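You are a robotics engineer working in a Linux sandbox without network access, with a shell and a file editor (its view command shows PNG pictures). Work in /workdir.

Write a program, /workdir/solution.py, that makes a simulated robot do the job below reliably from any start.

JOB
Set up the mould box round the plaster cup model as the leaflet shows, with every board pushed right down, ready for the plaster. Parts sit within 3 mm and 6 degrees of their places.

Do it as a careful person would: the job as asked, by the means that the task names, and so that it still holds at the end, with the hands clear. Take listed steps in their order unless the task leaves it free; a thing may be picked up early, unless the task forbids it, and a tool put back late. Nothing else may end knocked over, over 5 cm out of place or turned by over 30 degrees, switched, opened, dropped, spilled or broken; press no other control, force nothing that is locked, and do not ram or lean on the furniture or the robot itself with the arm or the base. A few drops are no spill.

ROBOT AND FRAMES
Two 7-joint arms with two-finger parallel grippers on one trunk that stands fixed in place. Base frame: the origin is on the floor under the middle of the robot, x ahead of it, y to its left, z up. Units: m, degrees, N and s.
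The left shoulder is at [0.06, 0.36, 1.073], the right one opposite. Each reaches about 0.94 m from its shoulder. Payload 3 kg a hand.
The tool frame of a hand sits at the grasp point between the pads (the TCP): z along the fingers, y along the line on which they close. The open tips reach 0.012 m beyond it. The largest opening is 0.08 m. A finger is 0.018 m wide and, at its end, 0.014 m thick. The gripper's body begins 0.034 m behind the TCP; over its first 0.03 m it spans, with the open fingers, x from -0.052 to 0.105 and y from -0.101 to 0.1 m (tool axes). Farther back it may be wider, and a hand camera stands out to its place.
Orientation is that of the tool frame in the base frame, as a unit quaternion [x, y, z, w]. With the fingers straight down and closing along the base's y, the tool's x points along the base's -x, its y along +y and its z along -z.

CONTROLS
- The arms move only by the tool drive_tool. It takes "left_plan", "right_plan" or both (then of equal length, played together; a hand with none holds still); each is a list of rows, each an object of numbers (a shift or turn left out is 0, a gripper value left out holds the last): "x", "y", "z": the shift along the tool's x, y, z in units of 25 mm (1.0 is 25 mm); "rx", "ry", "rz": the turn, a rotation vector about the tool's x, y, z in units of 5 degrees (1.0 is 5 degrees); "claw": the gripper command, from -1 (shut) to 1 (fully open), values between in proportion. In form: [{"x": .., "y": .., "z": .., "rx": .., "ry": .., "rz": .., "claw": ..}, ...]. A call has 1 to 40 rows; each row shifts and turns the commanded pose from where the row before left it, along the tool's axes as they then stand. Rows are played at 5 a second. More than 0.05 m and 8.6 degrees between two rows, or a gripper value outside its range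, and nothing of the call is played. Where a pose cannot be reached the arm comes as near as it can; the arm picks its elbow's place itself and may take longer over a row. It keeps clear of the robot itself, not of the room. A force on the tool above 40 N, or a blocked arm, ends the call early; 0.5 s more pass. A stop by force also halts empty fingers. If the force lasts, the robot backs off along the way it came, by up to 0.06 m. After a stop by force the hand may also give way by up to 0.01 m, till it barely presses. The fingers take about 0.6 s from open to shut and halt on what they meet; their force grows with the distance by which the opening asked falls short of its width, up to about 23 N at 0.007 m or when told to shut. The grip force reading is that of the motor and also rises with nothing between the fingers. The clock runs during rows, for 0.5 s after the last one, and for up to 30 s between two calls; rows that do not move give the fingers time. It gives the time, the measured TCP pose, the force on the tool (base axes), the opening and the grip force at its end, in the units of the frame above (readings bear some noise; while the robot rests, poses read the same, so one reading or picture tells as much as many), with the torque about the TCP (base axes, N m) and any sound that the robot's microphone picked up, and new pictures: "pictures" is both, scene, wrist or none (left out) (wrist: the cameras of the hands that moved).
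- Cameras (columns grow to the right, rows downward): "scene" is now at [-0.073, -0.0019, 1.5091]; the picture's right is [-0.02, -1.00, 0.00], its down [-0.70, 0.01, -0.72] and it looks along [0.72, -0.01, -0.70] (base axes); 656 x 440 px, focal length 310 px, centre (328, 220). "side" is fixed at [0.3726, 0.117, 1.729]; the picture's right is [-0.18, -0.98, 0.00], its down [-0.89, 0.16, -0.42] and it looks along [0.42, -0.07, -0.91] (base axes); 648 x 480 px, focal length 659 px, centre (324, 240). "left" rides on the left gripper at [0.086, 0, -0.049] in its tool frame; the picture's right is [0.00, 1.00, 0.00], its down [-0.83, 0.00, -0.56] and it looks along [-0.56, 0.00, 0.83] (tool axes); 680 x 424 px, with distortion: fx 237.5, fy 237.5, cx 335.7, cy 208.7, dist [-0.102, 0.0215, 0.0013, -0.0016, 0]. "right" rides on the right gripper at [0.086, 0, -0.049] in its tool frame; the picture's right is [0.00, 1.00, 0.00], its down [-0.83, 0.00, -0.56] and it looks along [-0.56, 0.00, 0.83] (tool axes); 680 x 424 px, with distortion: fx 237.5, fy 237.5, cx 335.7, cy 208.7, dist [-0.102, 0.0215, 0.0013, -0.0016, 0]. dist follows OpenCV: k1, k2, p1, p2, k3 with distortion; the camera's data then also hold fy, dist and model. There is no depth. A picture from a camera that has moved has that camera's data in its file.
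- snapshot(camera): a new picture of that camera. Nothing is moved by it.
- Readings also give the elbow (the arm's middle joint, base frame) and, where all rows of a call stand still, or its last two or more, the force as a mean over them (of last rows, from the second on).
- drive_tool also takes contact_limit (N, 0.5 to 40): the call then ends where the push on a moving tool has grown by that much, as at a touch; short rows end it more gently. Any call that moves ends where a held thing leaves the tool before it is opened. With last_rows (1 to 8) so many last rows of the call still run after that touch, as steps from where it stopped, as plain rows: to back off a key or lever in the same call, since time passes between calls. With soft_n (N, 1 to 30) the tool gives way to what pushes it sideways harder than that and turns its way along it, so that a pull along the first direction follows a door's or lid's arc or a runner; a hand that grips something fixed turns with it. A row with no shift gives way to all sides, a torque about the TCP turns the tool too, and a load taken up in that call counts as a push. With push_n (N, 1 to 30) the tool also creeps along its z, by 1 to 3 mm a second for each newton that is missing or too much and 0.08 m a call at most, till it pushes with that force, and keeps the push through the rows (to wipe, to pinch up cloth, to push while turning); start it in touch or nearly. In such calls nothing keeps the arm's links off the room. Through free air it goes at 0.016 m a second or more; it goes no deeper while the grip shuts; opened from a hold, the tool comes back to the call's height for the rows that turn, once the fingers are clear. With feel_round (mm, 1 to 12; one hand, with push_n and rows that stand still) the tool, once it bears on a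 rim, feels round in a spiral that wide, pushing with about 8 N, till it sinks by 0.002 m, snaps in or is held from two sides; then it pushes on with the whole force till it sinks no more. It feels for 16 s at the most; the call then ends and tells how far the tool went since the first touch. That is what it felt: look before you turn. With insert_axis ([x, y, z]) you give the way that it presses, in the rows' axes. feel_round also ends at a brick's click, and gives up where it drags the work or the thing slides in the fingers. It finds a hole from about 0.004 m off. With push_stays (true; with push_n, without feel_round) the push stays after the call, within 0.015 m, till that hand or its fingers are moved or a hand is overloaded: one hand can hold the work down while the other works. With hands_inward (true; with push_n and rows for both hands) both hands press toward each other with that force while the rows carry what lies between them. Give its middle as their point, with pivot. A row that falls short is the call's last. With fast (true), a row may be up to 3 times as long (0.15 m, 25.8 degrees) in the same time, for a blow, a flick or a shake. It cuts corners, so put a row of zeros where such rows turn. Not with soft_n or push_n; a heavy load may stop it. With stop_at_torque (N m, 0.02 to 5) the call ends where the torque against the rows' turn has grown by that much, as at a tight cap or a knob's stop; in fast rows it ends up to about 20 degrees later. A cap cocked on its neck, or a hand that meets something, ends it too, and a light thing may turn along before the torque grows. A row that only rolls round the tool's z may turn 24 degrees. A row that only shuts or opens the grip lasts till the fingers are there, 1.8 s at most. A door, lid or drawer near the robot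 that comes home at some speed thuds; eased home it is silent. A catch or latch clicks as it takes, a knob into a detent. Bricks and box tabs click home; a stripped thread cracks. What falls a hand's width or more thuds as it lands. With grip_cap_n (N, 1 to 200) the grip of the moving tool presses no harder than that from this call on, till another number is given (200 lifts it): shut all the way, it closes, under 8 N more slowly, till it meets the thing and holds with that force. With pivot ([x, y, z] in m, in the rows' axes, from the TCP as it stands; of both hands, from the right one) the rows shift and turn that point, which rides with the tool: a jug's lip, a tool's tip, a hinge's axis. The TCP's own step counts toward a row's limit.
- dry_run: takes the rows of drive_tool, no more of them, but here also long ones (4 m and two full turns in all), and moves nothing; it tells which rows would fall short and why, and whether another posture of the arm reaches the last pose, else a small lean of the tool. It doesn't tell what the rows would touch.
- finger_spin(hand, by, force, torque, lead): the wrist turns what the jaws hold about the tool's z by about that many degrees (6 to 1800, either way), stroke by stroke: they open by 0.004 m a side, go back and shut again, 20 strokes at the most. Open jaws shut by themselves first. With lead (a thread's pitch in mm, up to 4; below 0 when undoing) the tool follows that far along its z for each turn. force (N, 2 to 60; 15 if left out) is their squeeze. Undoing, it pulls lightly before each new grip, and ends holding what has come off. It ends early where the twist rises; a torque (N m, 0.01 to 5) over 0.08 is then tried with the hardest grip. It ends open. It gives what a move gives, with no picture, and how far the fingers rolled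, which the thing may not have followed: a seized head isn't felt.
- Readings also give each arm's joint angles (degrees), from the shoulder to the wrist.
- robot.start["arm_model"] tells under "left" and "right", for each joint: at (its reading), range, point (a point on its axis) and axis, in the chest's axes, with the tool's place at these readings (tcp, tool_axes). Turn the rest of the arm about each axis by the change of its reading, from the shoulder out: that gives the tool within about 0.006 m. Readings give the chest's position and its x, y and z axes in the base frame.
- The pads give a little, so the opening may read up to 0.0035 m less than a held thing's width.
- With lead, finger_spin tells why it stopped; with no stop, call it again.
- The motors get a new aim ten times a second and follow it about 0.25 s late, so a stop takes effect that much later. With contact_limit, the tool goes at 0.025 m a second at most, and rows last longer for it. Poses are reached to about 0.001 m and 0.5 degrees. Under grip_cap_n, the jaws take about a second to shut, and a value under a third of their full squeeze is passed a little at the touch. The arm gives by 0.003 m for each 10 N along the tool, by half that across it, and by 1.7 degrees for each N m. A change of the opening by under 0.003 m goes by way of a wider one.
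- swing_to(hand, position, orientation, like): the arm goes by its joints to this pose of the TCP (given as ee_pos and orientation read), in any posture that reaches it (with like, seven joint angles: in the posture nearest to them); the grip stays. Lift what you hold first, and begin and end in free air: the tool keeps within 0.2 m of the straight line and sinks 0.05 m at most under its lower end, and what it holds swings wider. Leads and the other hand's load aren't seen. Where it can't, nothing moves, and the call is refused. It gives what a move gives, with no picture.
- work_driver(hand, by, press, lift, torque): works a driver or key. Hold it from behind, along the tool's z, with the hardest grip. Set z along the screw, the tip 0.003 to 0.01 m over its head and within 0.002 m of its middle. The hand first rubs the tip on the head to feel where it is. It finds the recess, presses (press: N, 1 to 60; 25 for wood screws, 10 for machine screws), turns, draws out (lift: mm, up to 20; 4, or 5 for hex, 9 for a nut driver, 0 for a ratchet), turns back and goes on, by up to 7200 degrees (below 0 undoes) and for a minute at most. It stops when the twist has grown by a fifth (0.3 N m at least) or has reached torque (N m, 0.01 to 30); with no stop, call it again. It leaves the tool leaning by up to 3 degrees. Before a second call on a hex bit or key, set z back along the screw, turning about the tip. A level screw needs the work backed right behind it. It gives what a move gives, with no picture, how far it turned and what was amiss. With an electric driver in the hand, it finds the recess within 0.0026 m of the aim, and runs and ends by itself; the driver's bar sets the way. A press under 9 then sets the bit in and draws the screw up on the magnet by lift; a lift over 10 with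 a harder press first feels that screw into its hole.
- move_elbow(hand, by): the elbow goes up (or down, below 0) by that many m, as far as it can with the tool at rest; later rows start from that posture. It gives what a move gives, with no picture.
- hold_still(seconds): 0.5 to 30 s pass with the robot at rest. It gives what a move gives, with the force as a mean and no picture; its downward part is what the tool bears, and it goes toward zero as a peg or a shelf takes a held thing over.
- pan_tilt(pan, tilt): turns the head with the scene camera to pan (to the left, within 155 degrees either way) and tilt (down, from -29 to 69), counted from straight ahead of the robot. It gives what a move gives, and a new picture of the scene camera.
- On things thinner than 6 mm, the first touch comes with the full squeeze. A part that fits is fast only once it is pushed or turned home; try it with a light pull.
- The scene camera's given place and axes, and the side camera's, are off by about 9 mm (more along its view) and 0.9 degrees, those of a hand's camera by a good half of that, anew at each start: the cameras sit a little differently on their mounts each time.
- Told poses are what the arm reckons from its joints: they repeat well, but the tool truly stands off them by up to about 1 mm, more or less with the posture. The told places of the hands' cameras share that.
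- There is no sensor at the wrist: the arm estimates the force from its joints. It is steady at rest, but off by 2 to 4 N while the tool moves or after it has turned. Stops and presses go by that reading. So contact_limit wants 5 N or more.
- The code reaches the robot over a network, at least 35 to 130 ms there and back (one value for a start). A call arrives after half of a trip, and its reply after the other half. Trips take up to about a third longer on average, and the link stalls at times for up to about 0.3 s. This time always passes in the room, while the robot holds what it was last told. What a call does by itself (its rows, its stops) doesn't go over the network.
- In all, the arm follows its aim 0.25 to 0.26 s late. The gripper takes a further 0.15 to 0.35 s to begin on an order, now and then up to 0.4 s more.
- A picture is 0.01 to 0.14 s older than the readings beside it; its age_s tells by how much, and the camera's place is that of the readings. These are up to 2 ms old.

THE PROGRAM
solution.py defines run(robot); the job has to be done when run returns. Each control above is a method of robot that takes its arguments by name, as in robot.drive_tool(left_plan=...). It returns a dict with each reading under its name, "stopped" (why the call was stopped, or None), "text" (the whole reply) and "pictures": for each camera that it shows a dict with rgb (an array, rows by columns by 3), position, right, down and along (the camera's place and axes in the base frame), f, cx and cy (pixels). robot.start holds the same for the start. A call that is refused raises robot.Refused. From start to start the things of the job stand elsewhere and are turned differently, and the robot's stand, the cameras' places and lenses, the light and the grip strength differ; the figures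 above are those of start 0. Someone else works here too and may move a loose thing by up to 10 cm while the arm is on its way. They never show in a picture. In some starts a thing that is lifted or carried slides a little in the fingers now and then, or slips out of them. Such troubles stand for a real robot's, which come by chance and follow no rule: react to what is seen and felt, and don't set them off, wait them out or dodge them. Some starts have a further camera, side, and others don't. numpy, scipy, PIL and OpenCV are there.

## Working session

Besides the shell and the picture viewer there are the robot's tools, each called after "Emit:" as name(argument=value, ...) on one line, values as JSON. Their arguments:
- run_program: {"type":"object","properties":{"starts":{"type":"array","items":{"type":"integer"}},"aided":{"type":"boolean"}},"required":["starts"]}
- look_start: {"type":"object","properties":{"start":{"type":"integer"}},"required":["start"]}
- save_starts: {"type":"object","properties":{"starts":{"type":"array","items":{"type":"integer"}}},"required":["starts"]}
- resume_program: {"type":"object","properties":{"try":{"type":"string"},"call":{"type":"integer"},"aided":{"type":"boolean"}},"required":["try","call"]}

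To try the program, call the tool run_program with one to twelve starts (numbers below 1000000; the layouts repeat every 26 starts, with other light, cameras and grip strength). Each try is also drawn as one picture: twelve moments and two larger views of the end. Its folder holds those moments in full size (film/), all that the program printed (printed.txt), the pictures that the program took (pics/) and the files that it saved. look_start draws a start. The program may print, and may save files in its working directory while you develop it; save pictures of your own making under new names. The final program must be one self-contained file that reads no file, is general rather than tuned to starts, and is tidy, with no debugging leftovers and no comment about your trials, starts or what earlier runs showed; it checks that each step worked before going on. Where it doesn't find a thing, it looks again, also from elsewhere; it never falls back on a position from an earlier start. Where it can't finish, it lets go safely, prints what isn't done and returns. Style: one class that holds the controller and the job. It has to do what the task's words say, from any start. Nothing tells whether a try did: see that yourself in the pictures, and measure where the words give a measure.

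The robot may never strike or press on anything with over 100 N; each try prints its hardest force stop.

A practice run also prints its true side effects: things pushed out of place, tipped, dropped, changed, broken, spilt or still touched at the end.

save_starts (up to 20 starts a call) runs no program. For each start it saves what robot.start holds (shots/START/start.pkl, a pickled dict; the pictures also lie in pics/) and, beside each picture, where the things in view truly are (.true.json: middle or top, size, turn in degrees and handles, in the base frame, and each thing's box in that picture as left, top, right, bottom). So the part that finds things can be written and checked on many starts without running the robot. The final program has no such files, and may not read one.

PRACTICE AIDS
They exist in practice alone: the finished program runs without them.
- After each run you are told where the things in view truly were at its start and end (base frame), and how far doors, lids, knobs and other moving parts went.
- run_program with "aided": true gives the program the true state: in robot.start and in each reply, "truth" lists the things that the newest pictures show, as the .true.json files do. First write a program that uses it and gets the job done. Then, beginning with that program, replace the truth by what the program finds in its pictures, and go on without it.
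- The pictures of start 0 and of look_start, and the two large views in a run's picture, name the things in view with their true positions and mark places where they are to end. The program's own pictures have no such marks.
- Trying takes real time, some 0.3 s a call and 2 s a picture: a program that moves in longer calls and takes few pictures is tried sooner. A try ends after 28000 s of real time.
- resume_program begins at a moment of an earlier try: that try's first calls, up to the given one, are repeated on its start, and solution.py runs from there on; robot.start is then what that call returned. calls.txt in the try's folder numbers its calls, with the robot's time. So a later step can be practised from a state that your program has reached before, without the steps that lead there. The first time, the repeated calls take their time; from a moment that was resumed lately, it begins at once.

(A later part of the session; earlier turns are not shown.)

```bash
cd /workdir; cat src/a_head.py
```

```text
"""Set up the mould box round the plaster cup model, in the leaflet's order.

Lengths are in metres and angles in degrees. A pose is a 4 x 4 matrix in the base frame.
A part's own frame has its origin in the middle of its underside, with z up.
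"""
from collections import Counter
from functools import cache, partial
from itertools import combinations, product
from types import SimpleNamespace as Record

import cv2
import numpy as np
from scipy.ndimage import distance_transform_edt, gaussian_filter, map_coordinates
from scipy.optimize import least_squares
from scipy.spatial.transform import Rotation

TABLE = 0.74
PLATE_HALF, PLATE_THICK = 0.09, 0.024
PLATE_TOP = TABLE + PLATE_THICK
GROOVE_AT, GROOVE_WIDTH, GROOVE_HALF, GROOVE_DEPTH = 0.0595, 0.0097, 0.0803, 0.005
PIN_AT, PIN_HEIGHT = 0.0375, 0.008
SPINDLE_RADIUS, SPINDLE_HEIGHT = 0.006, 0.034
BOARD_HALF, BOARD_THICK, BEVEL = 0.08, 0.009, 0.0007
RACK_HALF, RACK_FLOOR, RACK_HEIGHT, RACK_PITCH = 0.055, 0.006, 0.022, 0.037
LEAFLET_HEIGHT = 0.27

# Round parts: (radius, height) of their outline from the bottom up.
ROUND = {
    'key': [(0.0093, 0.0), (0.0093, 0.009), (0.0084, 0.0118), (0.0066, 0.0140), (0.0036, 0.0156), (0.001, 0.016)],
    'collar': [(0.0293, 0.0), (0.0293, 0.0112), (0.0285, 0.012)],
    'cup': [(0.027, 0.0), (0.0268, 0.012), (0.0255, 0.024), (0.0225, 0.036), (0.0175, 0.045)],
    'ring': [(0.0148, 0.0), (0.0148, 0.0092), (0.014, 0.010)],
}
CUP_PIN = [(0.004, 0.045), (0.004, 0.051), (0.003, 0.052)]
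# Boards: height, and their cuts as (place along the board, depth); a depth below 0 is cut from below.
BOARD = {
    'pale': (0.085, [(-GROOVE_AT, 0.0425), (GROOVE_AT, 0.0425)]),
    'dark': (0.085, [(-GROOVE_AT, -0.0425), (0.0, 0.008), (GROOVE_AT, -0.0425)]),
    'bar': (0.034, [(-GROOVE_AT, -0.004), (GROOVE_AT, -0.004)]),
}
# The leaflet's steps: the part, its place on the plate (x toward the leaflet) and its turn there.
STEPS = [('key', (x * PIN_AT, y * PIN_AT, PLATE_THICK), 0.0) for x, y in product((1, -1), (-1, 1))] \
    + [('collar', (0.0, 0.0, PLATE_THICK), 0.0), ('cup', (0.0, 0.0, PLATE_THICK + 0.012), 0.0),
       ('ring', (0.0, 0.0, PLATE_THICK + 0.057), 0.0)] \
    + [('pale', (x * GROOVE_AT, 0.0, PLATE_THICK - GROOVE_DEPTH), 90.0) for x in (1, -1)] \
    + [('dark', (0.0, y * GROOVE_AT, PLATE_THICK - GROOVE_DEPTH), 0.0) for y in (1, -1)] \
    + [('bar', (0.0, 0.0, PLATE_THICK - GROOVE_DEPTH + 0.073), 90.0)]
# The heights over its seat from which and to which a part is lowered past each rim that it may catch on.
GATES = {'key': [(0.014, -0.004)], 'collar': [(0.04, -0.004)], 'cup': [(0.028, -0.004)], 'ring': [(0.013, -0.004)],
         'pale': [(0.011, -0.003)], 'dark': [(0.091, 0.047), (0.047, 0.0365)], 'bar': [(0.018, -0.003)]}
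# How a thing is held: its width, and the height of the fingertips above its underside.
HOLD = {'key': (0.0186, 0.002), 'collar': (0.0586, 0.002), 'cup': (0.054, 0.008), 'ring': (0.0296, 0.002),
        'pale': (BOARD_THICK, 0.067), 'dark': (BOARD_THICK, 0.067), 'bar': (BOARD_THICK, 0.0195),
        'spindle': (2 * SPINDLE_RADIUS, 0.019), 'cup top': (0.049, 0.029)}
GRIP_ALONG = {'pale': (0.0, -0.018, 0.018, -0.036, 0.036), 'dark': (-0.009, 0.009, -0.018, 0.018, -0.036, 0.036),
              'bar': (0.0, -0.018, 0.018, -0.036, 0.036, -0.054, 0.054, -0.07, 0.07)}

# How well a pixel matches a material. Its red and its blue are logarithms of their ratio to its green,
# and its light is its brightest channel, all counted from the colour of the table.
MATERIALS = {
    'table': lambda red, blue, light: ramp(light, 0.35, 0.5) * band(red, -0.1, 0.13, 0.05) * band(blue, -0.18, 0.14, 0.06),
    'plate': lambda red, blue, light: ramp(red, -0.08, -0.18) * band(blue, -0.3, 0.17, 0.1),
    'key': lambda red, blue, light: ramp(blue, -0.3, -0.6) * ramp(red + 0.3 * blue, 0.12, 0.04) * ramp(light, 0.3, 0.45),
    'brass': lambda red, blue, light: ramp(blue, -0.15, -0.4) * ramp(red + 0.3 * blue, 0.14, 0.06) * ramp(light, 0.3, 0.45),
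    'collar': lambda red, blue, light: ramp(blue, 0.15, 0.3) * ramp(red, -0.05, -0.15),
    'cup': lambda red, blue, light: ramp(light, 0.35, 0.5) * band(red, -0.09, 0.15, 0.06) * band(blue, -0.33, 0.17, 0.1),
    'ring': lambda red, blue, light: ramp(light, 0.7, 0.4) * band(red, -0.14, 0.2 + ramp(light, 0.26, 0.0), 0.07)
    * band(blue, -0.21 - 3.0 * ramp(light, 0.26, 0.0), 0.25, 0.1),
    'black': lambda red, blue, light: MATERIALS['ring'](red, blue, 0.5 * light) * ramp(light, 0.65, 0.12),
    'pale': lambda red, blue, light: band(red, 0.045, 0.37, 0.06) * ramp(blue, -0.06, -0.13) * ramp(light - red, 0.0, 0.2),
    'dark': lambda red, blue, light: band(red, 0.16, 0.78, 0.15) * ramp(light, 0.8, 0.62) * ramp(blue + 2.6 * red, -0.15, 0.05),
    'pale top': lambda red, blue, light: band(red, 0.04, 0.22, 0.06) * band(blue, -0.5, -0.08, 0.07) * ramp(light, 0.7, 0.9),
    'dark top': lambda red, blue, light: band(red, 0.26, 0.6, 0.14) * band(light, 0.33, 0.68, 0.12) * ramp(blue, -0.9, -0.7),
    'bar': lambda red, blue, light: ramp(red, 0.6, 0.8) * ramp(light, 0.15, 0.28),
}

HANDS = ('left', 'right')
OTHER = {'left': 'right', 'right': 'left'}
WRIST_BACK, WRIST_OFFSET, ARM_LENGTH = 0.207, 0.088, 0.719
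TURN_MIDDLE, TURN_RANGE = {'left': -45.0, 'right': 45.0}, 150.0
OPEN, TIP = 0.08, 0.012
HIGH, HOVER, EASY_REACH, HANDS_APART = 1.05, 0.06, 0.778, 0.3
OVER_ALL = PLATE_TOP + 0.095
# Where to try next, in a part's own x and y, when it has come down on a rim.
HOPS = 0.0011 * np.array([(0, 0), (0, 0), (1, 0), (-1, 0), (0, 1), (0, -1), (1, 1), (-1, -1), (1, -1), (-1, 1),
                          (2, 0), (-2, 0), (0, 2), (0, -2)])


class Stuck(Exception):
    """The job can't go on."""


def pose(place=(0.0, 0.0, 0.0), yaw=0.0, pitch=0.0):
    """A frame at this place, turned about the vertical and then about its own y."""
    cy, sy, cp, sp = np.cos(np.radians(yaw)), np.sin(np.radians(yaw)), np.cos(np.radians(pitch)), np.sin(np.radians(pitch))
    return np.array([[cy * cp, -sy, cy * sp, place[0]], [sy * cp, cy, sy * sp, place[1]],
                     [-sp, 0.0, cp, place[2]], [0.0, 0.0, 0.0, 1.0]])


def hand_pose(place, yaw=0.0, tilt=0.0):
    """Fingers down, the camera looking toward yaw; a tilt above 0 leans the fingertips that way."""
    return pose(place, yaw, 180.0 - tilt)


def rigid(place, matrix):
    out = np.eye(4)
    out[:3, :3], out[:3, 3] = matrix, place
    return out


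def nudge(step):
    """The frame for a shift (first three numbers) and a rotation vector (last three)."""
    return rigid(step[:3], Rotation.from_rotvec(step[3:]).as_matrix())


def inverse(frame):
    return rigid(-frame[:3, :3].T @ frame[:3, 3], frame[:3, :3].T)


def apply(frame, points):
    return np.asarray(points) @ frame[:3, :3].T + frame[:3, 3]


def shifted(frame, shift):
    return rigid(frame[:3, 3] + shift, frame[:3, :3])


def raised(frame, height):
    return shifted(frame, (0.0, 0.0, height))


def gap(first, second):
    """The level distance between two frames."""
    return np.linalg.norm(first[:2, 3] - second[:2, 3])


def yaw_of(frame):
    return np.degrees(np.arctan2(-frame[0, 1], frame[1, 1]))


def wrap(angle, period=360.0):
    return (angle + period / 2) % period - period / 2


def heading(angle):
    return np.array([np.cos(np.radians(angle)), np.sin(np.radians(angle)), 0.0])


def unit(vectors):
    return vectors / np.maximum(np.linalg.norm(vectors, axis=-1, keepdims=True), 1e-12)


def ramp(value, zero, one):
    return np.clip((value - zero) / (one - zero), 0.0, 1.0)


def band(value, low, high, soft):
    return ramp(value, low - soft / 2, low + soft / 2) * ramp(value, high + soft / 2, high - soft / 2)


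def corners(low, high):
    return np.array(list(product(*zip(low, high))))


def finger_boxes(opening):
    """Both fingers as boxes (low corner, high corner) in the tool frame."""
    half = opening / 2
    steps = [(0.0092, 0.0, 0.0145, -0.008, 0.012), (0.0095, 0.006, 0.020, -0.018, -0.008),
             (0.0105, 0.003, 0.027, -0.036, -0.018)]
    boxes = []
    for wide, inner, outer, top, tip in steps:
        boxes.append(((-wide, half + inner, top), (wide, half + outer, tip)))
        boxes.append(((-wide, -half - outer, top), (wide, -half - inner, tip)))
    return boxes


def body_boxes():
    """The gripper's body, its camera and the wrist as boxes in the tool frame."""
    return [((-0.022, -0.102, -0.06), (0.022, 0.102, -0.034)), ((-0.033, -0.104, -0.13), (0.033, 0.104, -0.06)),
            ((-0.054, -0.02, -0.10), (-0.02, 0.02, -0.04)), ((0.072, -0.018, -0.09), (0.113, 0.018, -0.055)),
            ((0.083, -0.018, -0.06), (0.10, 0.018, -0.043)), ((0.03, -0.01, -0.10), (0.08, 0.01, -0.062)),
            ((-0.06, -0.09, -0.28), (0.06, 0.09, -0.11))]


def part_boxes(kind):
    """A part as boxes in its own frame."""
    if kind == 'plate':
        return [((-PLATE_HALF, -PLATE_HALF, 0.0), (PLATE_HALF, PLATE_HALF, PLATE_THICK))]
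    if kind == 'spindle':
        return [((-SPINDLE_RADIUS, -SPINDLE_RADIUS, 0.0), (SPINDLE_RADIUS, SPINDLE_RADIUS, SPINDLE_HEIGHT))]
    if kind in ROUND:
        rings = ROUND[kind] + (CUP_PIN if kind == 'cup' else [])
        return [((-r, -r, z0), (r, r, z1)) for (r, z0), (_, z1) in zip(rings, rings[1:]) if z1 > z0]
    height, cuts = BOARD[kind]
    spans, start = [], -BOARD_HALF
    for at, depth in cuts:
        spans.append((start, at - GROOVE_WIDTH / 2, 0.0, height))
        start = at + GROOVE_WIDTH / 2
        spans.append((at - GROOVE_WIDTH / 2, start, max(0.0, -depth), height - max(0.0, depth)))
    spans.append((start, BOARD_HALF, 0.0, height))
    return [((x0, -BOARD_THICK / 2, z0), (x1, BOARD_THICK / 2, z1)) for x0, x1, z0, z1 in spans]


def box_skin(low, high, cell=0.004):
    """Points all over a box's faces."""
    axes = [np.linspace(a, b, int((b - a) / cell) + 2) for a, b in zip(low, high)]
    points = np.stack(np.meshgrid(*axes), -1).reshape(-1, 3)
    return points[((points == low) | (points == high)).any(1)]


@cache
def part_skin(kind):
    """Points all over a part, in its own frame."""
    if kind == 'plate':
        return np.vstack([box_skin((-PLATE_HALF, -PLATE_HALF, PLATE_THICK / 2), (PLATE_HALF, PLATE_HALF, PLATE_THICK), 0.006)]
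                         + [round_skin([(0.003, PIN_HEIGHT)], 6) + (x, y, PLATE_THICK) for x, y in product((-PIN_AT, PIN_AT), repeat=2)])
    if kind == 'spindle':
        return round_skin([(SPINDLE_RADIUS, z) for z in np.linspace(0.0, SPINDLE_HEIGHT, 8)], 12)
    if kind in BOARD:
        return box_skin((-BOARD_HALF, -BOARD_THICK / 2, 0.0), (BOARD_HALF, BOARD_THICK / 2, BOARD[kind][0]), 0.006)
    radii, heights = np.transpose(ROUND[kind] + (CUP_PIN if kind == 'cup' else []))
    return round_skin([(np.interp(z, heights, radii), z) for z in np.linspace(0.0, heights[-1], int(heights[-1] / 0.003) + 2)], 32)


def distance(points, boxes):
    """The least distance from the points to the boxes; below 0 where a point is inside one."""
    if not len(points):
        return np.inf
    low, high = np.array(boxes).transpose(1, 0, 2)[:, :, None]
    beyond = np.maximum(low - points, points - high)
    return float((np.linalg.norm(np.maximum(beyond, 0.0), axis=-1) + np.minimum(beyond.max(-1), 0.0)).min())


def grip_pose(kind, tilt, along=0.0):
    """The hand's pose in the frame of the thing that it holds, with the pads' lowest part on the thing."""
    frame = hand_pose((0.0, 0.0, 0.0), 0.0, tilt)
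    touch, corner = apply(frame, [(0.005 * np.clip(tilt / 30.0, -1, 1), 0.0, TIP), (0.009 * np.sign(tilt), 0.0, TIP)])
    return shifted(frame, (along - touch[0], 0.0, HOLD[kind][1] - corner[2]))


def hidden(eye, points, solids, margin):
    """Which points lie behind one of the solids, each a frame with its boxes."""
    out = np.zeros(len(points), bool)
    for frame, boxes in solids:
        back = inverse(frame)
        start = apply(back, eye)
        way = apply(back, points) - start
        way[np.abs(way) < 1e-9] = 1e-9
        for low, high in boxes:
            a, b = (np.array(low) - margin - start) / way, (np.array(high) + margin - start) / way
            enter, leave = np.minimum(a, b).max(1), np.maximum(a, b).min(1)
            out |= (enter < leave) & (enter < 1.0) & (leave > 0.0)
    return out


def plate_edges(eye):
    """Points on the edges of the plate's top, their direction, and the side that looks brighter."""
    rows = []
    beside = np.r_[np.linspace(-0.05, 0.05, 26), -0.077, -0.073, -0.069, 0.069, 0.073, 0.077]
    for quarter in range(4):
        turn = pose((0.0, 0.0, PLATE_THICK), 90.0 * quarter)
        edge = [(GROOVE_AT + side * GROOVE_WIDTH / 2, y, side) for side in (-1, 1) for y in beside]
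        edge += [(GROOVE_HALF, side * GROOVE_AT + y, 1) for side in (-1, 1) for y in (-0.002, 0.0, 0.002)]
        if eye @ turn[:3, 0] < PLATE_HALF:
            edge += [(PLATE_HALF, y, 1) for y in np.linspace(-0.085, 0.085, 30)]
        edge = np.array(edge)
        rows.append((apply(turn, edge * (1, 1, 0)), np.tile(turn[:3, 1], (len(edge), 1)), edge[:, 2:] * turn[:3, 0]))
    return [np.vstack(column) for column in zip(*rows)]


def round_skin(rings, count=90):
    angle = np.linspace(0, 2 * np.pi, count, endpoint=False)
    return np.vstack([np.c_[r * np.cos(angle), r * np.sin(angle), np.full(count, z)] for r, z in rings])


def round_edges(rings, eye, count=48):
    """Points on the outline of a round body as seen from the eye, their direction, and the way out."""
    skin = round_skin(rings)
    along = unit(skin.mean(0) - eye)
    across = unit(np.cross(along, (0.31, 0.53, 0.79)))
    flat = (skin - eye) @ np.c_[across, np.cross(along, across)] / ((skin - eye) @ along)[:, None]
    order = cv2.convexHull((flat * 1000).astype(np.float32), returnPoints=False)[:, 0]
    order = np.r_[order, order[0]]
    run = np.r_[0, np.cumsum(np.linalg.norm(np.diff(flat[order], axis=0), axis=1))]
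    at = (np.arange(count) + 0.5) / count * run[-1]
    points = np.stack([np.interp(at, run, skin[order, axis]) for axis in range(3)], 1)
    tangents = unit(np.diff(skin[order], axis=0))[np.searchsorted(run, at) - 1]
    return points, tangents, points - skin.mean(0)


def board_edges(kind, eye):
    """Points on the outline of a board as seen from the eye, their direction, and the way out."""
    height, cuts = BOARD[kind]
    x, y, z = np.eye(3)
    half = GROOVE_WIDTH / 2
    rims = [(side * BOARD_HALF * x, side * BOARD_HALF * x + height * z, side * x) for side in (-1, 1)]
    knees = []
    for level, up in ((height, 1), (0.0, -1)):
        mine = [(at, abs(depth)) for at, depth in cuts if depth * up > 0]
        stops = [-BOARD_HALF] + [at + side * half for at, _ in mine for side in (-1, 1)] + [BOARD_HALF]
        for a, b in zip(stops[::2], stops[1::2]):
            rims.append((a * x + level * z, b * x + level * z, up * z))
            knees += [(a * x + level * z, -x, up * z), (b * x + level * z, x, up * z)]
        for (at, depth), side in product(mine, (-1, 1)):
            mouth = (at + side * half) * x + level * z
            rims.append((mouth, mouth - up * depth * z, -side * x))
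    edges = [(a + side * BOARD_THICK / 2 * y, b + side * BOARD_THICK / 2 * y, face, side * y)
             for a, b, face in rims for side in (-1, 1)]
    edges += [(knee - BOARD_THICK / 2 * y, knee + BOARD_THICK / 2 * y, first, second) for knee, first, second in knees]
    rows = []
    for a, b, first, second in edges:
        if ((eye - a) @ first > 0) == ((eye - a) @ second > 0):
            continue
        length = np.linalg.norm(b - a)
        count = max(5, int(length / 0.004))
        spare = min(0.0025, length / 3)
        points = a + np.linspace(spare, length - spare, count)[:, None] * unit(b - a)
        out = unit(np.cross(b - a, points - eye))
        out *= np.sign(out @ (first + second))[:, None]
        inset = np.where((out @ first > out @ second)[:, None], second, first)
        rows.append((points - BEVEL * inset, np.tile(unit(b - a), (count, 1)), out))
    points, tangents, outward = (np.vstack(column) for column in zip(*rows))
    shown = ~hidden(eye, points + 0.0012 * outward, [(np.eye(4), part_boxes(kind))], -0.0003)
    return points[shown], tangents[shown], outward[shown]


def shape_of(kind, screens, offset=np.eye(4)):
    """What to look for of a thing: its edges, the material inside them, and the solids that may hide them."""
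    if kind == 'plate':
        edges, material = plate_edges, None
    elif kind == 'cup':
        edges, material = partial(round_edges, CUP_PIN), 'brass'
    elif kind == 'cup body':
        edges, material = partial(round_edges, ROUND['cup']), 'cup'
    else:
        edges, material = partial(board_edges, kind) if kind in BOARD else partial(round_edges, ROUND[kind]), kind
    return Record(edges=edges, material=material, screens=screens, offset=offset)
```

```bash
cd /workdir; cat src/b_motion.py; cat src/f_job.py
```

```text
class MouldBox:
    """The controller of the two arms, and the job."""

    def __init__(self, robot):
        self.robot = robot
        self.reading = dict(robot.start)
        chest = rigid(robot.start['chest position'], np.array(robot.start['chest axes']).T)
        self.shoulder = {hand: apply(chest, robot.start['arm_model'][hand]['point'][1]) for hand in HANDS}
        self.home = {hand: hand_pose((place[0] + 0.36, place[1] * 1.06, HIGH + 0.02)) for hand, place in self.shoulder.items()}
        self.aim = {hand: self.tool(hand) for hand in HANDS}
        self.told_mount = {hand: inverse(self.tool(hand)) @ self.told_camera(robot.start['pictures'][hand])
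                           for hand in HANDS}
        self.mount = dict(self.told_mount)
        self.white = {}
        self.plate = None
        self.leaflet = None
        self.clutter = np.zeros((0, 3))
        self.loose = []
        self.refused = []
        self.active = None
        self.load = None
        self.cramped = set()
        self.steps = [Record(kind=kind, seat=pose(place, yaw), done=False, misses=0, slips=0, proud=0.0) for kind, place, yaw in STEPS]

    # ------------------------------------------------------------------ moving

    def call(self, control, **arguments):
        reply = getattr(self.robot, control)(**arguments)
        self.reading.update(reply)
        return reply

    def tool(self, hand):
        """The measured pose of a hand."""
        return rigid(self.reading[hand + '_ee_pos'], Rotation.from_quat(self.reading[hand + '_orientation']).as_matrix())

    def opening(self, hand):
        return self.reading[hand + '_opening']

    def force(self, hand):
        return np.array(self.reading[hand + '_ft_force'])

    def azimuth(self, hand, place):
        return np.degrees(np.arctan2(place[1] - self.shoulder[hand][1], place[0] - self.shoulder[hand][0]))

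    def wrist_turn(self, hand, frame):
        """The hand's yaw counted from the way the arm points, on the side to which the wrist can turn."""
        return wrap(yaw_of(frame) - self.azimuth(hand, frame[:3, 3]) - TURN_MIDDLE[hand]) + TURN_MIDDLE[hand]

    def slack(self, hand, frame):
        """How far the arm is from being stretched at this pose."""
        way = frame[:3, 3] - WRIST_BACK * frame[:3, 2] - self.shoulder[hand]
        along = way @ frame[:3, 2]
        return ARM_LENGTH - np.hypot(along, np.sqrt(max(way @ way - along ** 2, 0.0)) - WRIST_OFFSET)

    def between(self, hand, start, goal, step=0.04, turn=8.0):
        """The poses of a straight move, which turns the way round that the wrist allows."""
        yaws = [self.wrist_turn(hand, end) + self.azimuth(hand, end[:3, 3]) for end in (start, goal)]
        leans = [pose(yaw=-yaw)[:3, :3] @ end[:3, :3] for yaw, end in zip(yaws, (start, goal))]
        lean = Rotation.from_matrix(leans[0].T @ leans[1]).as_rotvec()
        shift = goal[:3, 3] - start[:3, 3]
        angle = abs(yaws[1] - yaws[0]) + np.degrees(np.linalg.norm(lean))
        count = int(np.ceil(max(np.linalg.norm(shift) / step, angle / turn, 1.0)))
        return [pose(start[:3, 3] + t * shift, yaws[0] + t * (yaws[1] - yaws[0]))
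                @ rigid((0, 0, 0), leans[0] @ Rotation.from_rotvec(t * lean).as_matrix())
                for t in np.arange(1, count + 1) / count]

    @staticmethod
    def rows(start, path):
        out = []
        for here, there in zip([start] + path, path):
            step = inverse(here) @ there
            turn = Rotation.from_matrix(step[:3, :3]).as_rotvec(degrees=True)
            out.append(dict(zip(('x', 'y', 'z', 'rx', 'ry', 'rz'), map(float, np.r_[step[:3, 3] / 0.025, turn / 5.0]))))
        return out

    def move(self, hand, *goals, step=0.04, turn=8.0, rest=1, opening=None, **options):
        """Go through these poses. Returns why the move was stopped, or None."""
        path = []
        for goal in goals:
            path += self.between(hand, path[-1] if path else self.aim[hand], goal, step, turn)
        path += [goals[-1]] * rest
        rows = self.rows(self.aim[hand], path)
        if opening is not None:
            rows[0]['claw'] = float(np.clip(2 * opening / OPEN - 1, -1, 1))
        for first in range(0, len(rows), 40):
            stopped = self.call('drive_tool', **{hand + '_plan': rows[first:first + 40]}, **options)['stopped']
            if stopped:
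                self.aim[hand] = self.tool(hand)
                return stopped
        self.aim[hand] = goals[-1]
        return None

    def miss(self, hand, goal, point=(0.0, 0.0, 0.0)):
        """What the hand lacks to be at the goal, in base axes: the shift of a point that it carries, and the turn."""
        tool = self.tool(hand)
        return apply(goal, point) - apply(tool, point), Rotation.from_matrix(goal[:3, :3] @ tool[:3, :3].T).as_rotvec(degrees=True)

    def settle(self, hand, goal, point=(0.0, 0.0, 0.0), near=0.0006, square=0.35, tries=4):
        """In free air, take out what is left of the error, on those axes where it is over half a step of the arm."""
        for _ in range(tries):
            turn = self.miss(hand, goal)[1]
            turn = turn * (np.abs(turn) > square)
            shift = self.miss(hand, goal, np.multiply(point, not turn.any()))[0]
            shift = shift * (np.abs(shift) > near)
            if not (shift.any() or turn.any()):
                break
            self.aim[hand] = rigid(goal[:3, 3] - shift, Rotation.from_rotvec(-turn, degrees=True).as_matrix() @ goal[:3, :3])
            self.move(hand, goal)

    def go(self, hand, *goals, **options):
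        """A move through free air. Returns whether the hand has arrived."""
        if self.move(hand, *goals, **options):
            return False
        self.settle(hand, goals[-1], near=0.002, square=1.0, tries=2)
        shift, turn = self.miss(hand, goals[-1])
        return np.linalg.norm(shift) < 0.005 and np.linalg.norm(turn) < 2.5

    def set_fingers(self, hand, opening):
        self.call('drive_tool', **{hand + '_plan': [{'claw': float(np.clip(2 * opening / OPEN - 1, -1, 1))}]})

    def within_reach(self, hand, frame, spare=0.025):
        """This pose, drawn in toward the shoulder as far as is needed."""
        while self.slack(hand, frame) < spare:
            frame = shifted(frame, -0.005 * heading(self.azimuth(hand, frame[:3, 3])))
        return frame

    def park(self, hand):
        """Take a hand up and back to its own side."""
        here, home = self.aim[hand], self.home[hand]
        if np.linalg.norm(here[:3, 3] - home[:3, 3]) > 0.01:
            self.go(hand, self.within_reach(hand, raised(here, max(0.0, HIGH - here[2, 3])), 0.005), home, step=0.048)

    # ------------------------------------------------------------------ getting ready

    def note(self, *words):
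        pass

    def take_over(self, hand):
        """Make room for this hand by parking the other."""
        if hand != self.active:
            self.park(OTHER[hand])
            self.active = hand

    def view_from(self, hand, frame):
        """A picture from this pose, or from the nearest that is clear of the trunk and the other hand."""
        frame = shifted(frame, (max(0.0, self.home[hand][0, 3] - frame[0, 3]), 0.0, 0.0))
        while gap(frame, self.home[OTHER[hand]]) < HANDS_APART:
            frame = shifted(frame, (0.0, 0.01 * np.sign(self.shoulder[hand][1]), 0.0))
        self.go(hand, self.within_reach(hand, frame), rest=2)
        return self.look(hand)

    def rise(self, hand):
        self.take_over(hand)
        here = self.aim[hand]
        self.go(hand, self.within_reach(hand, raised(here, max(0.0, HIGH - here[2, 3])), 0.005))
        if self.opening(hand) < OPEN - 0.005:
            self.set_fingers(hand, OPEN)

    def find_plate(self):
        """Find the plate roughly with the head's camera, looking about if need be."""
        self.plate = self.spot_plate(self.make_view('scene', self.robot.start['pictures']['scene']))
        for pan in (0, 35, -35, 70, -70):
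            if self.plate is not None:
                break
            for hand in HANDS:
                self.park(hand)
            self.plate = self.spot_plate(self.make_view('scene', self.call('pan_tilt', pan=pan, tilt=45)['pictures']['scene']))
        return self.plate is not None

    def set_up_camera(self, hand):
        """Calibrate a hand's camera on the plate."""
        side = np.sign(self.shoulder[hand][1])
        for attempt in range(4):
            self.rise(hand)
            x, y, _ = self.plate[:3, 3]
            views = [self.view_from(hand, hand_pose((x - 0.08 - 0.04 * attempt, y, HIGH - 0.02), -10 * side))]
            self.white[hand] = self.measure_white(views[0], (x, y))
            self.plate = self.search_plate(views[0], self.plate, 0.14, np.arange(-45, 45, 3))
            x, y, _ = self.plate[:3, 3]
            ahead = self.azimuth(hand, (x, y)) + 20 * side
            for z, yaw, tilt in ((0.88, 60, 0), (0.88, -60, 0), (0.87, 0, 18), (0.89, 0, -14)):
                views.append(self.view_from(hand, hand_pose((x, y, z), ahead + yaw, tilt)))
            good = self.calibrate(views)
            self.note('calibrated', hand, good, self.plate[:3, 3], yaw_of(self.plate))
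            if good:
                return True
        return False

    def get_ready(self):
        """Set up both hand cameras, take stock, and turn the plate's frame to face the leaflet."""
        if not self.find_plate():
            raise Stuck('the casting plate was not found')
        for hand in HANDS[::-1]:
            if not self.set_up_camera(hand):
                raise Stuck(f'the {hand} hand cannot see the plate clearly')
        self.middle = self.plate[:3, 3]
        self.survey(self.active)
        ahead = np.degrees(np.arctan2(self.middle[1], self.middle[0])) if self.leaflet is None else yaw_of(self.leaflet)
        self.plate = self.plate @ pose(yaw=90.0 * round((ahead - yaw_of(self.plate)) / 90.0))

    def survey(self, hand):
        """Look over the table from above until every part that is still wanted has been found."""
        self.rise(hand)
        side, views = np.sign(self.shoulder[hand][1]), []
        for scale, yaw in ((1.0, 0), (0.6, -50), (1.5, 40)):
            for x, y in ((-0.10, 0.17), (-0.27, 0.08), (-0.27, -0.10), (-0.10, -0.19), (-0.02, 0.0)):
                spot = self.middle + (scale * x, scale * y * side, 0.0)
                views.append(self.view_from(hand, hand_pose((*spot[:2], HIGH - 0.01), side * yaw, -8)))
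            self.follow_plate(views[-1])
            if self.leaflet is None:
                self.leaflet = self.find_leaflet(views[-5:])
            short = self.take_stock(views)
            self.note('survey', dict(short), self.plate[:2, 3])
            if not short:
                return True
        return False

    # ------------------------------------------------------------------ handling

    def travel(self, hand, goal, opening=None):
        """Go to a pose by the lowest way that keeps the hand and its load clear of everything."""
        self.take_over(hand)
        start, cloud = self.aim[hand], self.obstacles()
        bodies = [(np.eye(4), finger_boxes(max(self.opening(hand), opening or 0.0)) + body_boxes())]
        if self.load is not None:
            bodies.append((inverse(self.load.grip), part_boxes(self.load.kind)))
        for height in np.arange(max(start[2, 3], goal[2, 3]), HIGH + 0.1, 0.015):
            up, over = (raised(end, height - end[2, 3]) for end in (start, goal))
            path = [self.within_reach(hand, frame, 0.004) for frame in [up] + self.between(hand, up, over, 0.035)]
            if all(self.clearance(frame @ offset, boxes, cloud) > 0.014 for frame in path for offset, boxes in bodies):
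                break
        return self.go(hand, path[0], *path, path[-1], goal, opening=opening, rest=2, step=0.036)

    def grasp(self, hand, kind, goal):
        """Go straight down round a thing and shut the fingers. Returns whether they hold its width."""
        self.settle(hand, raised(goal, self.aim[hand][2, 3] - goal[2, 3]), tries=1)
        stopped = self.move(hand, goal, step=0.02, contact_limit=8.0)
        if not stopped:
            self.settle(hand, goal, tries=1)
            self.set_fingers(hand, 0.0)
        self.note('grasp', kind, bool(stopped), self.miss(hand, goal)[0], self.opening(hand))
        return not stopped and self.holds(hand, kind)

    def holds(self, hand, kind):
        return -0.0045 < self.opening(hand) - HOLD[kind][0] < 0.0015

    def let_go(self, hand, kind, lift=HOVER):
        self.set_fingers(hand, self.wide(kind))
        self.load, self.aim[hand] = None, self.tool(hand)
        self.go(hand, self.within_reach(hand, raised(self.aim[hand], lift), 0.003), step=0.02, rest=2)

    def slide_plate(self, slide):
        """Draw the plate over the table."""
        before = self.plate
        kind, plan = self.plan_slide(slide)
        self.note('slide', kind, slide, plan and (plan.hand, float(plan.cost)))
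        if plan is None:
            return
        hand = plan.hand
        self.travel(hand, raised(plan.pick, HOVER + 0.02), self.wide(kind))
        if not self.follow_plate(self.look(hand)) or gap(self.plate, before) > 0.006:
            self.survey(hand)
            return
        goal = shifted(plan.pick, self.plate[:3, 3] - before[:3, 3])
        if self.grasp(hand, kind, goal):
            self.move(hand, shifted(goal, slide), step=0.012, rest=2)
            self.note('slid', self.force(hand))
            self.plate = shifted(self.plate, (self.tool(hand)[:3, 3] - goal[:3, 3]) * (1, 1, 0))
        self.let_go(hand, kind)
        if not self.follow_plate(self.look(hand)):
            self.survey(hand)

    def viewpoints(self, plan, part, turn):
        """Poses of the hand from which to look at a part before it is gripped, as they follow from its latest frame."""
        if part.kind in ROUND:
            for height in (OVER_ALL - TABLE, HOVER):
                yield raised(part.frame @ turn @ plan.grip, height)
            return
        over = turn @ shifted(plan.grip, (min(0.0, -0.009 - plan.grip[0, 3]), 0.0, HOVER))
        beside = [self.within_reach(plan.hand, part.frame @ shifted(over, (0.0, side, 0.03)), 0.01) for side in (-0.05, 0.05)]
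        _, frame = self.best_pose(plan.hand, beside, self.wide(part.kind), self.obstacles())
        if frame is not None:
            yield frame
        yield part.frame @ over

    def pick(self, plan, part):
        """Take up a part. Returns whether it is in the hand."""
        hand, kind, views = plan.hand, part.kind, []
        turn = inverse(part.frame) @ plan.pick @ inverse(plan.grip)
        for goal in self.viewpoints(plan, part, turn):
            if not self.travel(hand, self.within_reach(hand, goal, 0.004), self.wide(kind)):
                self.refused.append((hand, plan.pick))
                return False
            views = views * (kind in BOARD) + [self.look(hand)]
            found = self.locate(views, part)
            self.note('hover', kind, None if found is None else found[:3, 3] - part.frame[:3, 3])
            if found is None and (kind in ROUND or len(views) > 1):
                return False
            part.frame = part.frame if found is None else found
        frame = part.frame @ turn
        if found is None:
            return False
        if kind in BOARD:
            self.go(hand, self.within_reach(hand, raised(frame @ plan.grip, 0.04), 0.003), step=0.025)
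        if not self.grasp(hand, kind, frame @ plan.grip):
            self.let_go(hand, kind)
            return False
        held = inverse(self.tool(hand)) @ frame
        held = pose((held[0, 3], 0.0, held[2, 3]), 0.0, np.degrees(np.arctan2(held[0, 2], held[2, 2])))
        self.loose = [other for other in self.loose if other is not part]
        self.load = Record(kind=kind, hand=hand, grip=inverse(held), part=part, taken=self.tool(hand))
        self.load.mark, self.load.share = self.fit_held(self.look(hand), held)
        self.note('taken', self.load.mark[:3, 3] - held[:3, 3], self.load.share)
        return not self.move(hand, raised(self.aim[hand], 0.03), step=0.012)

    def unslipped(self, view, step):
        """Whether the load sits in the fingers as it did when it was taken."""
        load = self.load
        if not self.holds(load.hand, load.kind):
            self.note('LOST', self.opening(load.hand))
            return False
        frame, share = self.fit_held(view, load.mark)
        points = [(side * BOARD_HALF * (load.kind in BOARD), 0.0, 0.0) for side in (-1, 1)]
        slip = np.abs(apply(inverse(load.mark) @ frame, points) - points)[:, ::2].max()
        self.note('held', float(slip), float(share), self.opening(load.hand))
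        leeway = 1.0 + 0.4 * step.slips
        good = slip < leeway * (0.003 if load.kind in BOARD else 0.002) and share * leeway ** 2 > 0.4 * load.share
        step.slips += not good
        return good

    def put_back(self):
        """Set the load down where it was taken. Returns whether it was still in the fingers for that."""
        load, hand = self.load, self.load.hand
        over = raised(load.taken, 0.04)
        held = self.opening(hand) > 0.004 and self.travel(hand, self.within_reach(hand, over, 0.003))
        if held:
            self.settle(hand, raised(load.taken, 0.03))
            self.move(hand, raised(load.taken, -0.002), step=0.003, contact_limit=7.0)
            self.note('put back', self.miss(hand, load.taken)[0])
            self.loose.append(load.part)
        self.let_go(hand, load.kind)
        return held

    def place_pose(self, step):
        """How the load is to be turned in its seat for the easiest pose of the hand, or None if there is none."""
        load, seat = self.load, self.plate @ step.seat
        turns = [pose(yaw=yaw) for yaw in ((0.0, 180.0) if load.kind in BOARD else np.arange(0.0, 360.0, 15.0))]
        _, frame = self.best_pose(load.hand, [seat @ turn @ load.grip for turn in turns], self.wide(load.kind), self.obstacles())
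        return None if frame is None else inverse(seat) @ frame @ inverse(load.grip)

    def sight(self, step):
        """Look at the load and at the plate under it. Returns whether the load is still as it was taken."""
        load = self.load
        view, before = self.look(load.hand), self.plate
        if not self.unslipped(view, step):
            return False
        seen = self.follow_plate(view, [(view.tool @ inverse(load.grip), part_boxes(load.kind))])
        self.note('plate', seen, self.plate[:3, 3] - before[:3, 3], float(yaw_of(self.plate) - yaw_of(before)))
        return True

    def put(self, plan, step):
        """Carry the load to its seat and lower it in. Returns whether it is past every rim."""
        load, hand, gates = self.load, plan.hand, GATES[step.kind]
        turn = inverse(self.plate @ step.seat) @ plan.place @ inverse(plan.grip)

        def goal(height):
            return raised(self.plate @ step.seat @ turn @ pose((*HOPS[step.misses % len(HOPS)], 0.0)) @ load.grip, height)

        for _ in range(3):
            before = self.plate
            over = goal(max(gates[0][0] + 0.014, OVER_ALL - 0.04 - (self.plate @ step.seat)[2, 3]))
            if not self.travel(hand, self.within_reach(hand, over, 0.004)) or not self.sight(step):
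                return False
            if gap(self.plate, before) < 0.005:
                break
            turn = self.place_pose(step)
            if turn is None:
                return False
        foot = inverse(load.grip)[:3, 3]
        self.go(hand, goal(gates[0][0]), step=0.02, rest=2)
        for start, end in gates:
            for _ in range(8):
                if not self.sight(step):
                    return False
                self.move(hand, goal(start))
                self.settle(hand, goal(start), foot)
                before = self.miss(hand, goal(start), foot)
                stopped = self.move(hand, goal(end), step=0.003, rest=2, contact_limit=10.0)
                short = -self.miss(hand, goal(max(end, 0.0)))[0][2]
                self.note('PUSH', step.misses, bool(stopped), float(short), end, 'before', *before, 'after', self.miss(hand, goal(0.0), foot)[0][:2], self.force(hand))
                if not self.holds(hand, load.kind):
                    return False
                if short < (0.0016 if end > 0.0 else 0.0022):
                    break
                self.move(hand, goal(start), step=0.004, rest=2)
                step.misses += 1
            else:
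                return False
        if end > 0.0:
            stopped = self.move(hand, goal(-0.003), step=0.004, contact_limit=12.0)
            self.note('down', bool(stopped), float(-self.miss(hand, goal(0.0))[0][2]), self.force(hand))
        return True

    def press(self, step, along):
        """Push a board down with the shut fingertips near this place along it. Returns how high its top still stands."""
        top = raised(self.plate @ step.seat, BOARD[step.kind][0] - HOLD[step.kind][1])
        cloud, choices = self.obstacles(step), []
        for hand, tilt, off in product(HANDS, (0, 12, -12, -25, -40), (0.0, -0.012, 0.012, -0.03, 0.03, -0.045, 0.045)):
            if abs(along + off) < 0.06 and (abs(along + off) > 0.01 or not tilt):
                frames = [top @ pose((along + off, 0.0, 0.0), yaw) @ grip_pose(step.kind, tilt) for yaw in (0.0, 180.0)]
                choices += [(self.strain(hand, frame) + 30.0 * abs(off) + 0.02 * abs(tilt) + 0.7 * (hand != self.active), hand, frame)
                            for frame in frames]
        for cost, hand, frame in sorted(choices, key=lambda choice: choice[0]):
            if cost < np.inf and self.clearance(frame, body_boxes(), cloud) > 0.006:
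                break
        else:
            return np.inf
        self.travel(hand, self.within_reach(hand, raised(frame, max(0.02, step.proud + 0.015)), 0.003), 0.0)
        self.go(hand, raised(frame, step.proud + 0.006), step=0.02)
        self.move(hand, raised(frame, -0.014), step=0.003, contact_limit=30.0)
        step.proud = max(0.0, -self.miss(hand, frame)[0][2])
        self.note('pressed', step.kind, along, float(step.proud), self.force(hand))
        self.aim[hand] = self.tool(hand)
        self.move(hand, raised(self.aim[hand], 0.008), step=0.004, rest=0)
        self.go(hand, self.within_reach(hand, raised(self.aim[hand], 0.025), 0.003), step=0.02)
        return step.proud

    def press_home(self, step):
        """Press a board in the middle, and at its ends too if it stands proud. Returns whether it is right down."""
        for _ in range(3):
            if self.press(step, 0.0) < 0.0012:
                return True
            self.press(step, -0.045)
            self.press(step, 0.045)
        return self.press(step, 0.0) < 0.002

    def make_room(self, step):
        """The plan and the part for a step, after sliding the plate if that makes it easier."""
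        group = 'board' if step.kind in BOARD else step.kind
        slide = None if group in self.cramped else self.slide_nearer(step)
        if slide is not None:
            self.slide_plate(slide)
        plan, part = self.choose(step)
        if plan is None or plan.cost > 4.0:
            slide = self.slide_clear(step, plan.cost if plan else np.inf)
            if slide is not None:
                self.cramped.add(group)
                self.slide_plate(slide)
                plan, part = self.choose(step)
        return plan, part

    def attempt(self, step):
        """One go at a step. Returns False if the table has to be looked over again."""
        if not any(part.kind == step.kind for part in self.loose):
            return False
        plan, part = self.make_room(step)
        self.note('STEP', step.kind, plan and (plan.hand, float(plan.cost), plan.grip[:3, 3], float(np.degrees(np.arcsin(plan.grip[0, 2])))))
        if plan is None:
            return False
        if not (self.pick(plan, part) and self.put(plan, step)):
            return self.load is not None and self.put_back()
        hand = plan.hand
        step.proud = max(0.0, (self.tool(hand) @ inverse(self.load.grip))[2, 3] - (self.plate @ step.seat)[2, 3])
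        step.done = True
        self.let_go(hand, step.kind)
        view = self.look(hand)
        self.follow_plate(view)
        self.note('verified', self.in_place(view, step))
        if step.kind in BOARD:
            self.note('home', self.press_home(step))
        if step.kind == 'dark' and step.misses:
            for other in self.steps:
                if other.kind == 'pale':
                    other.proud = 0.003
                    self.press_home(other)
        return True

    def run(self):
        try:
            self.get_ready()
            for step in self.steps:
                for _ in range(8):
                    if not self.attempt(step):
                        self.survey(self.active)
                    if step.done:
                        break
                else:
                    raise Stuck(f'the {step.kind} could not be put in place')
        except Stuck as trouble:
            print('Not finished:', trouble)
        for hand in HANDS:
            self.park(hand)
```

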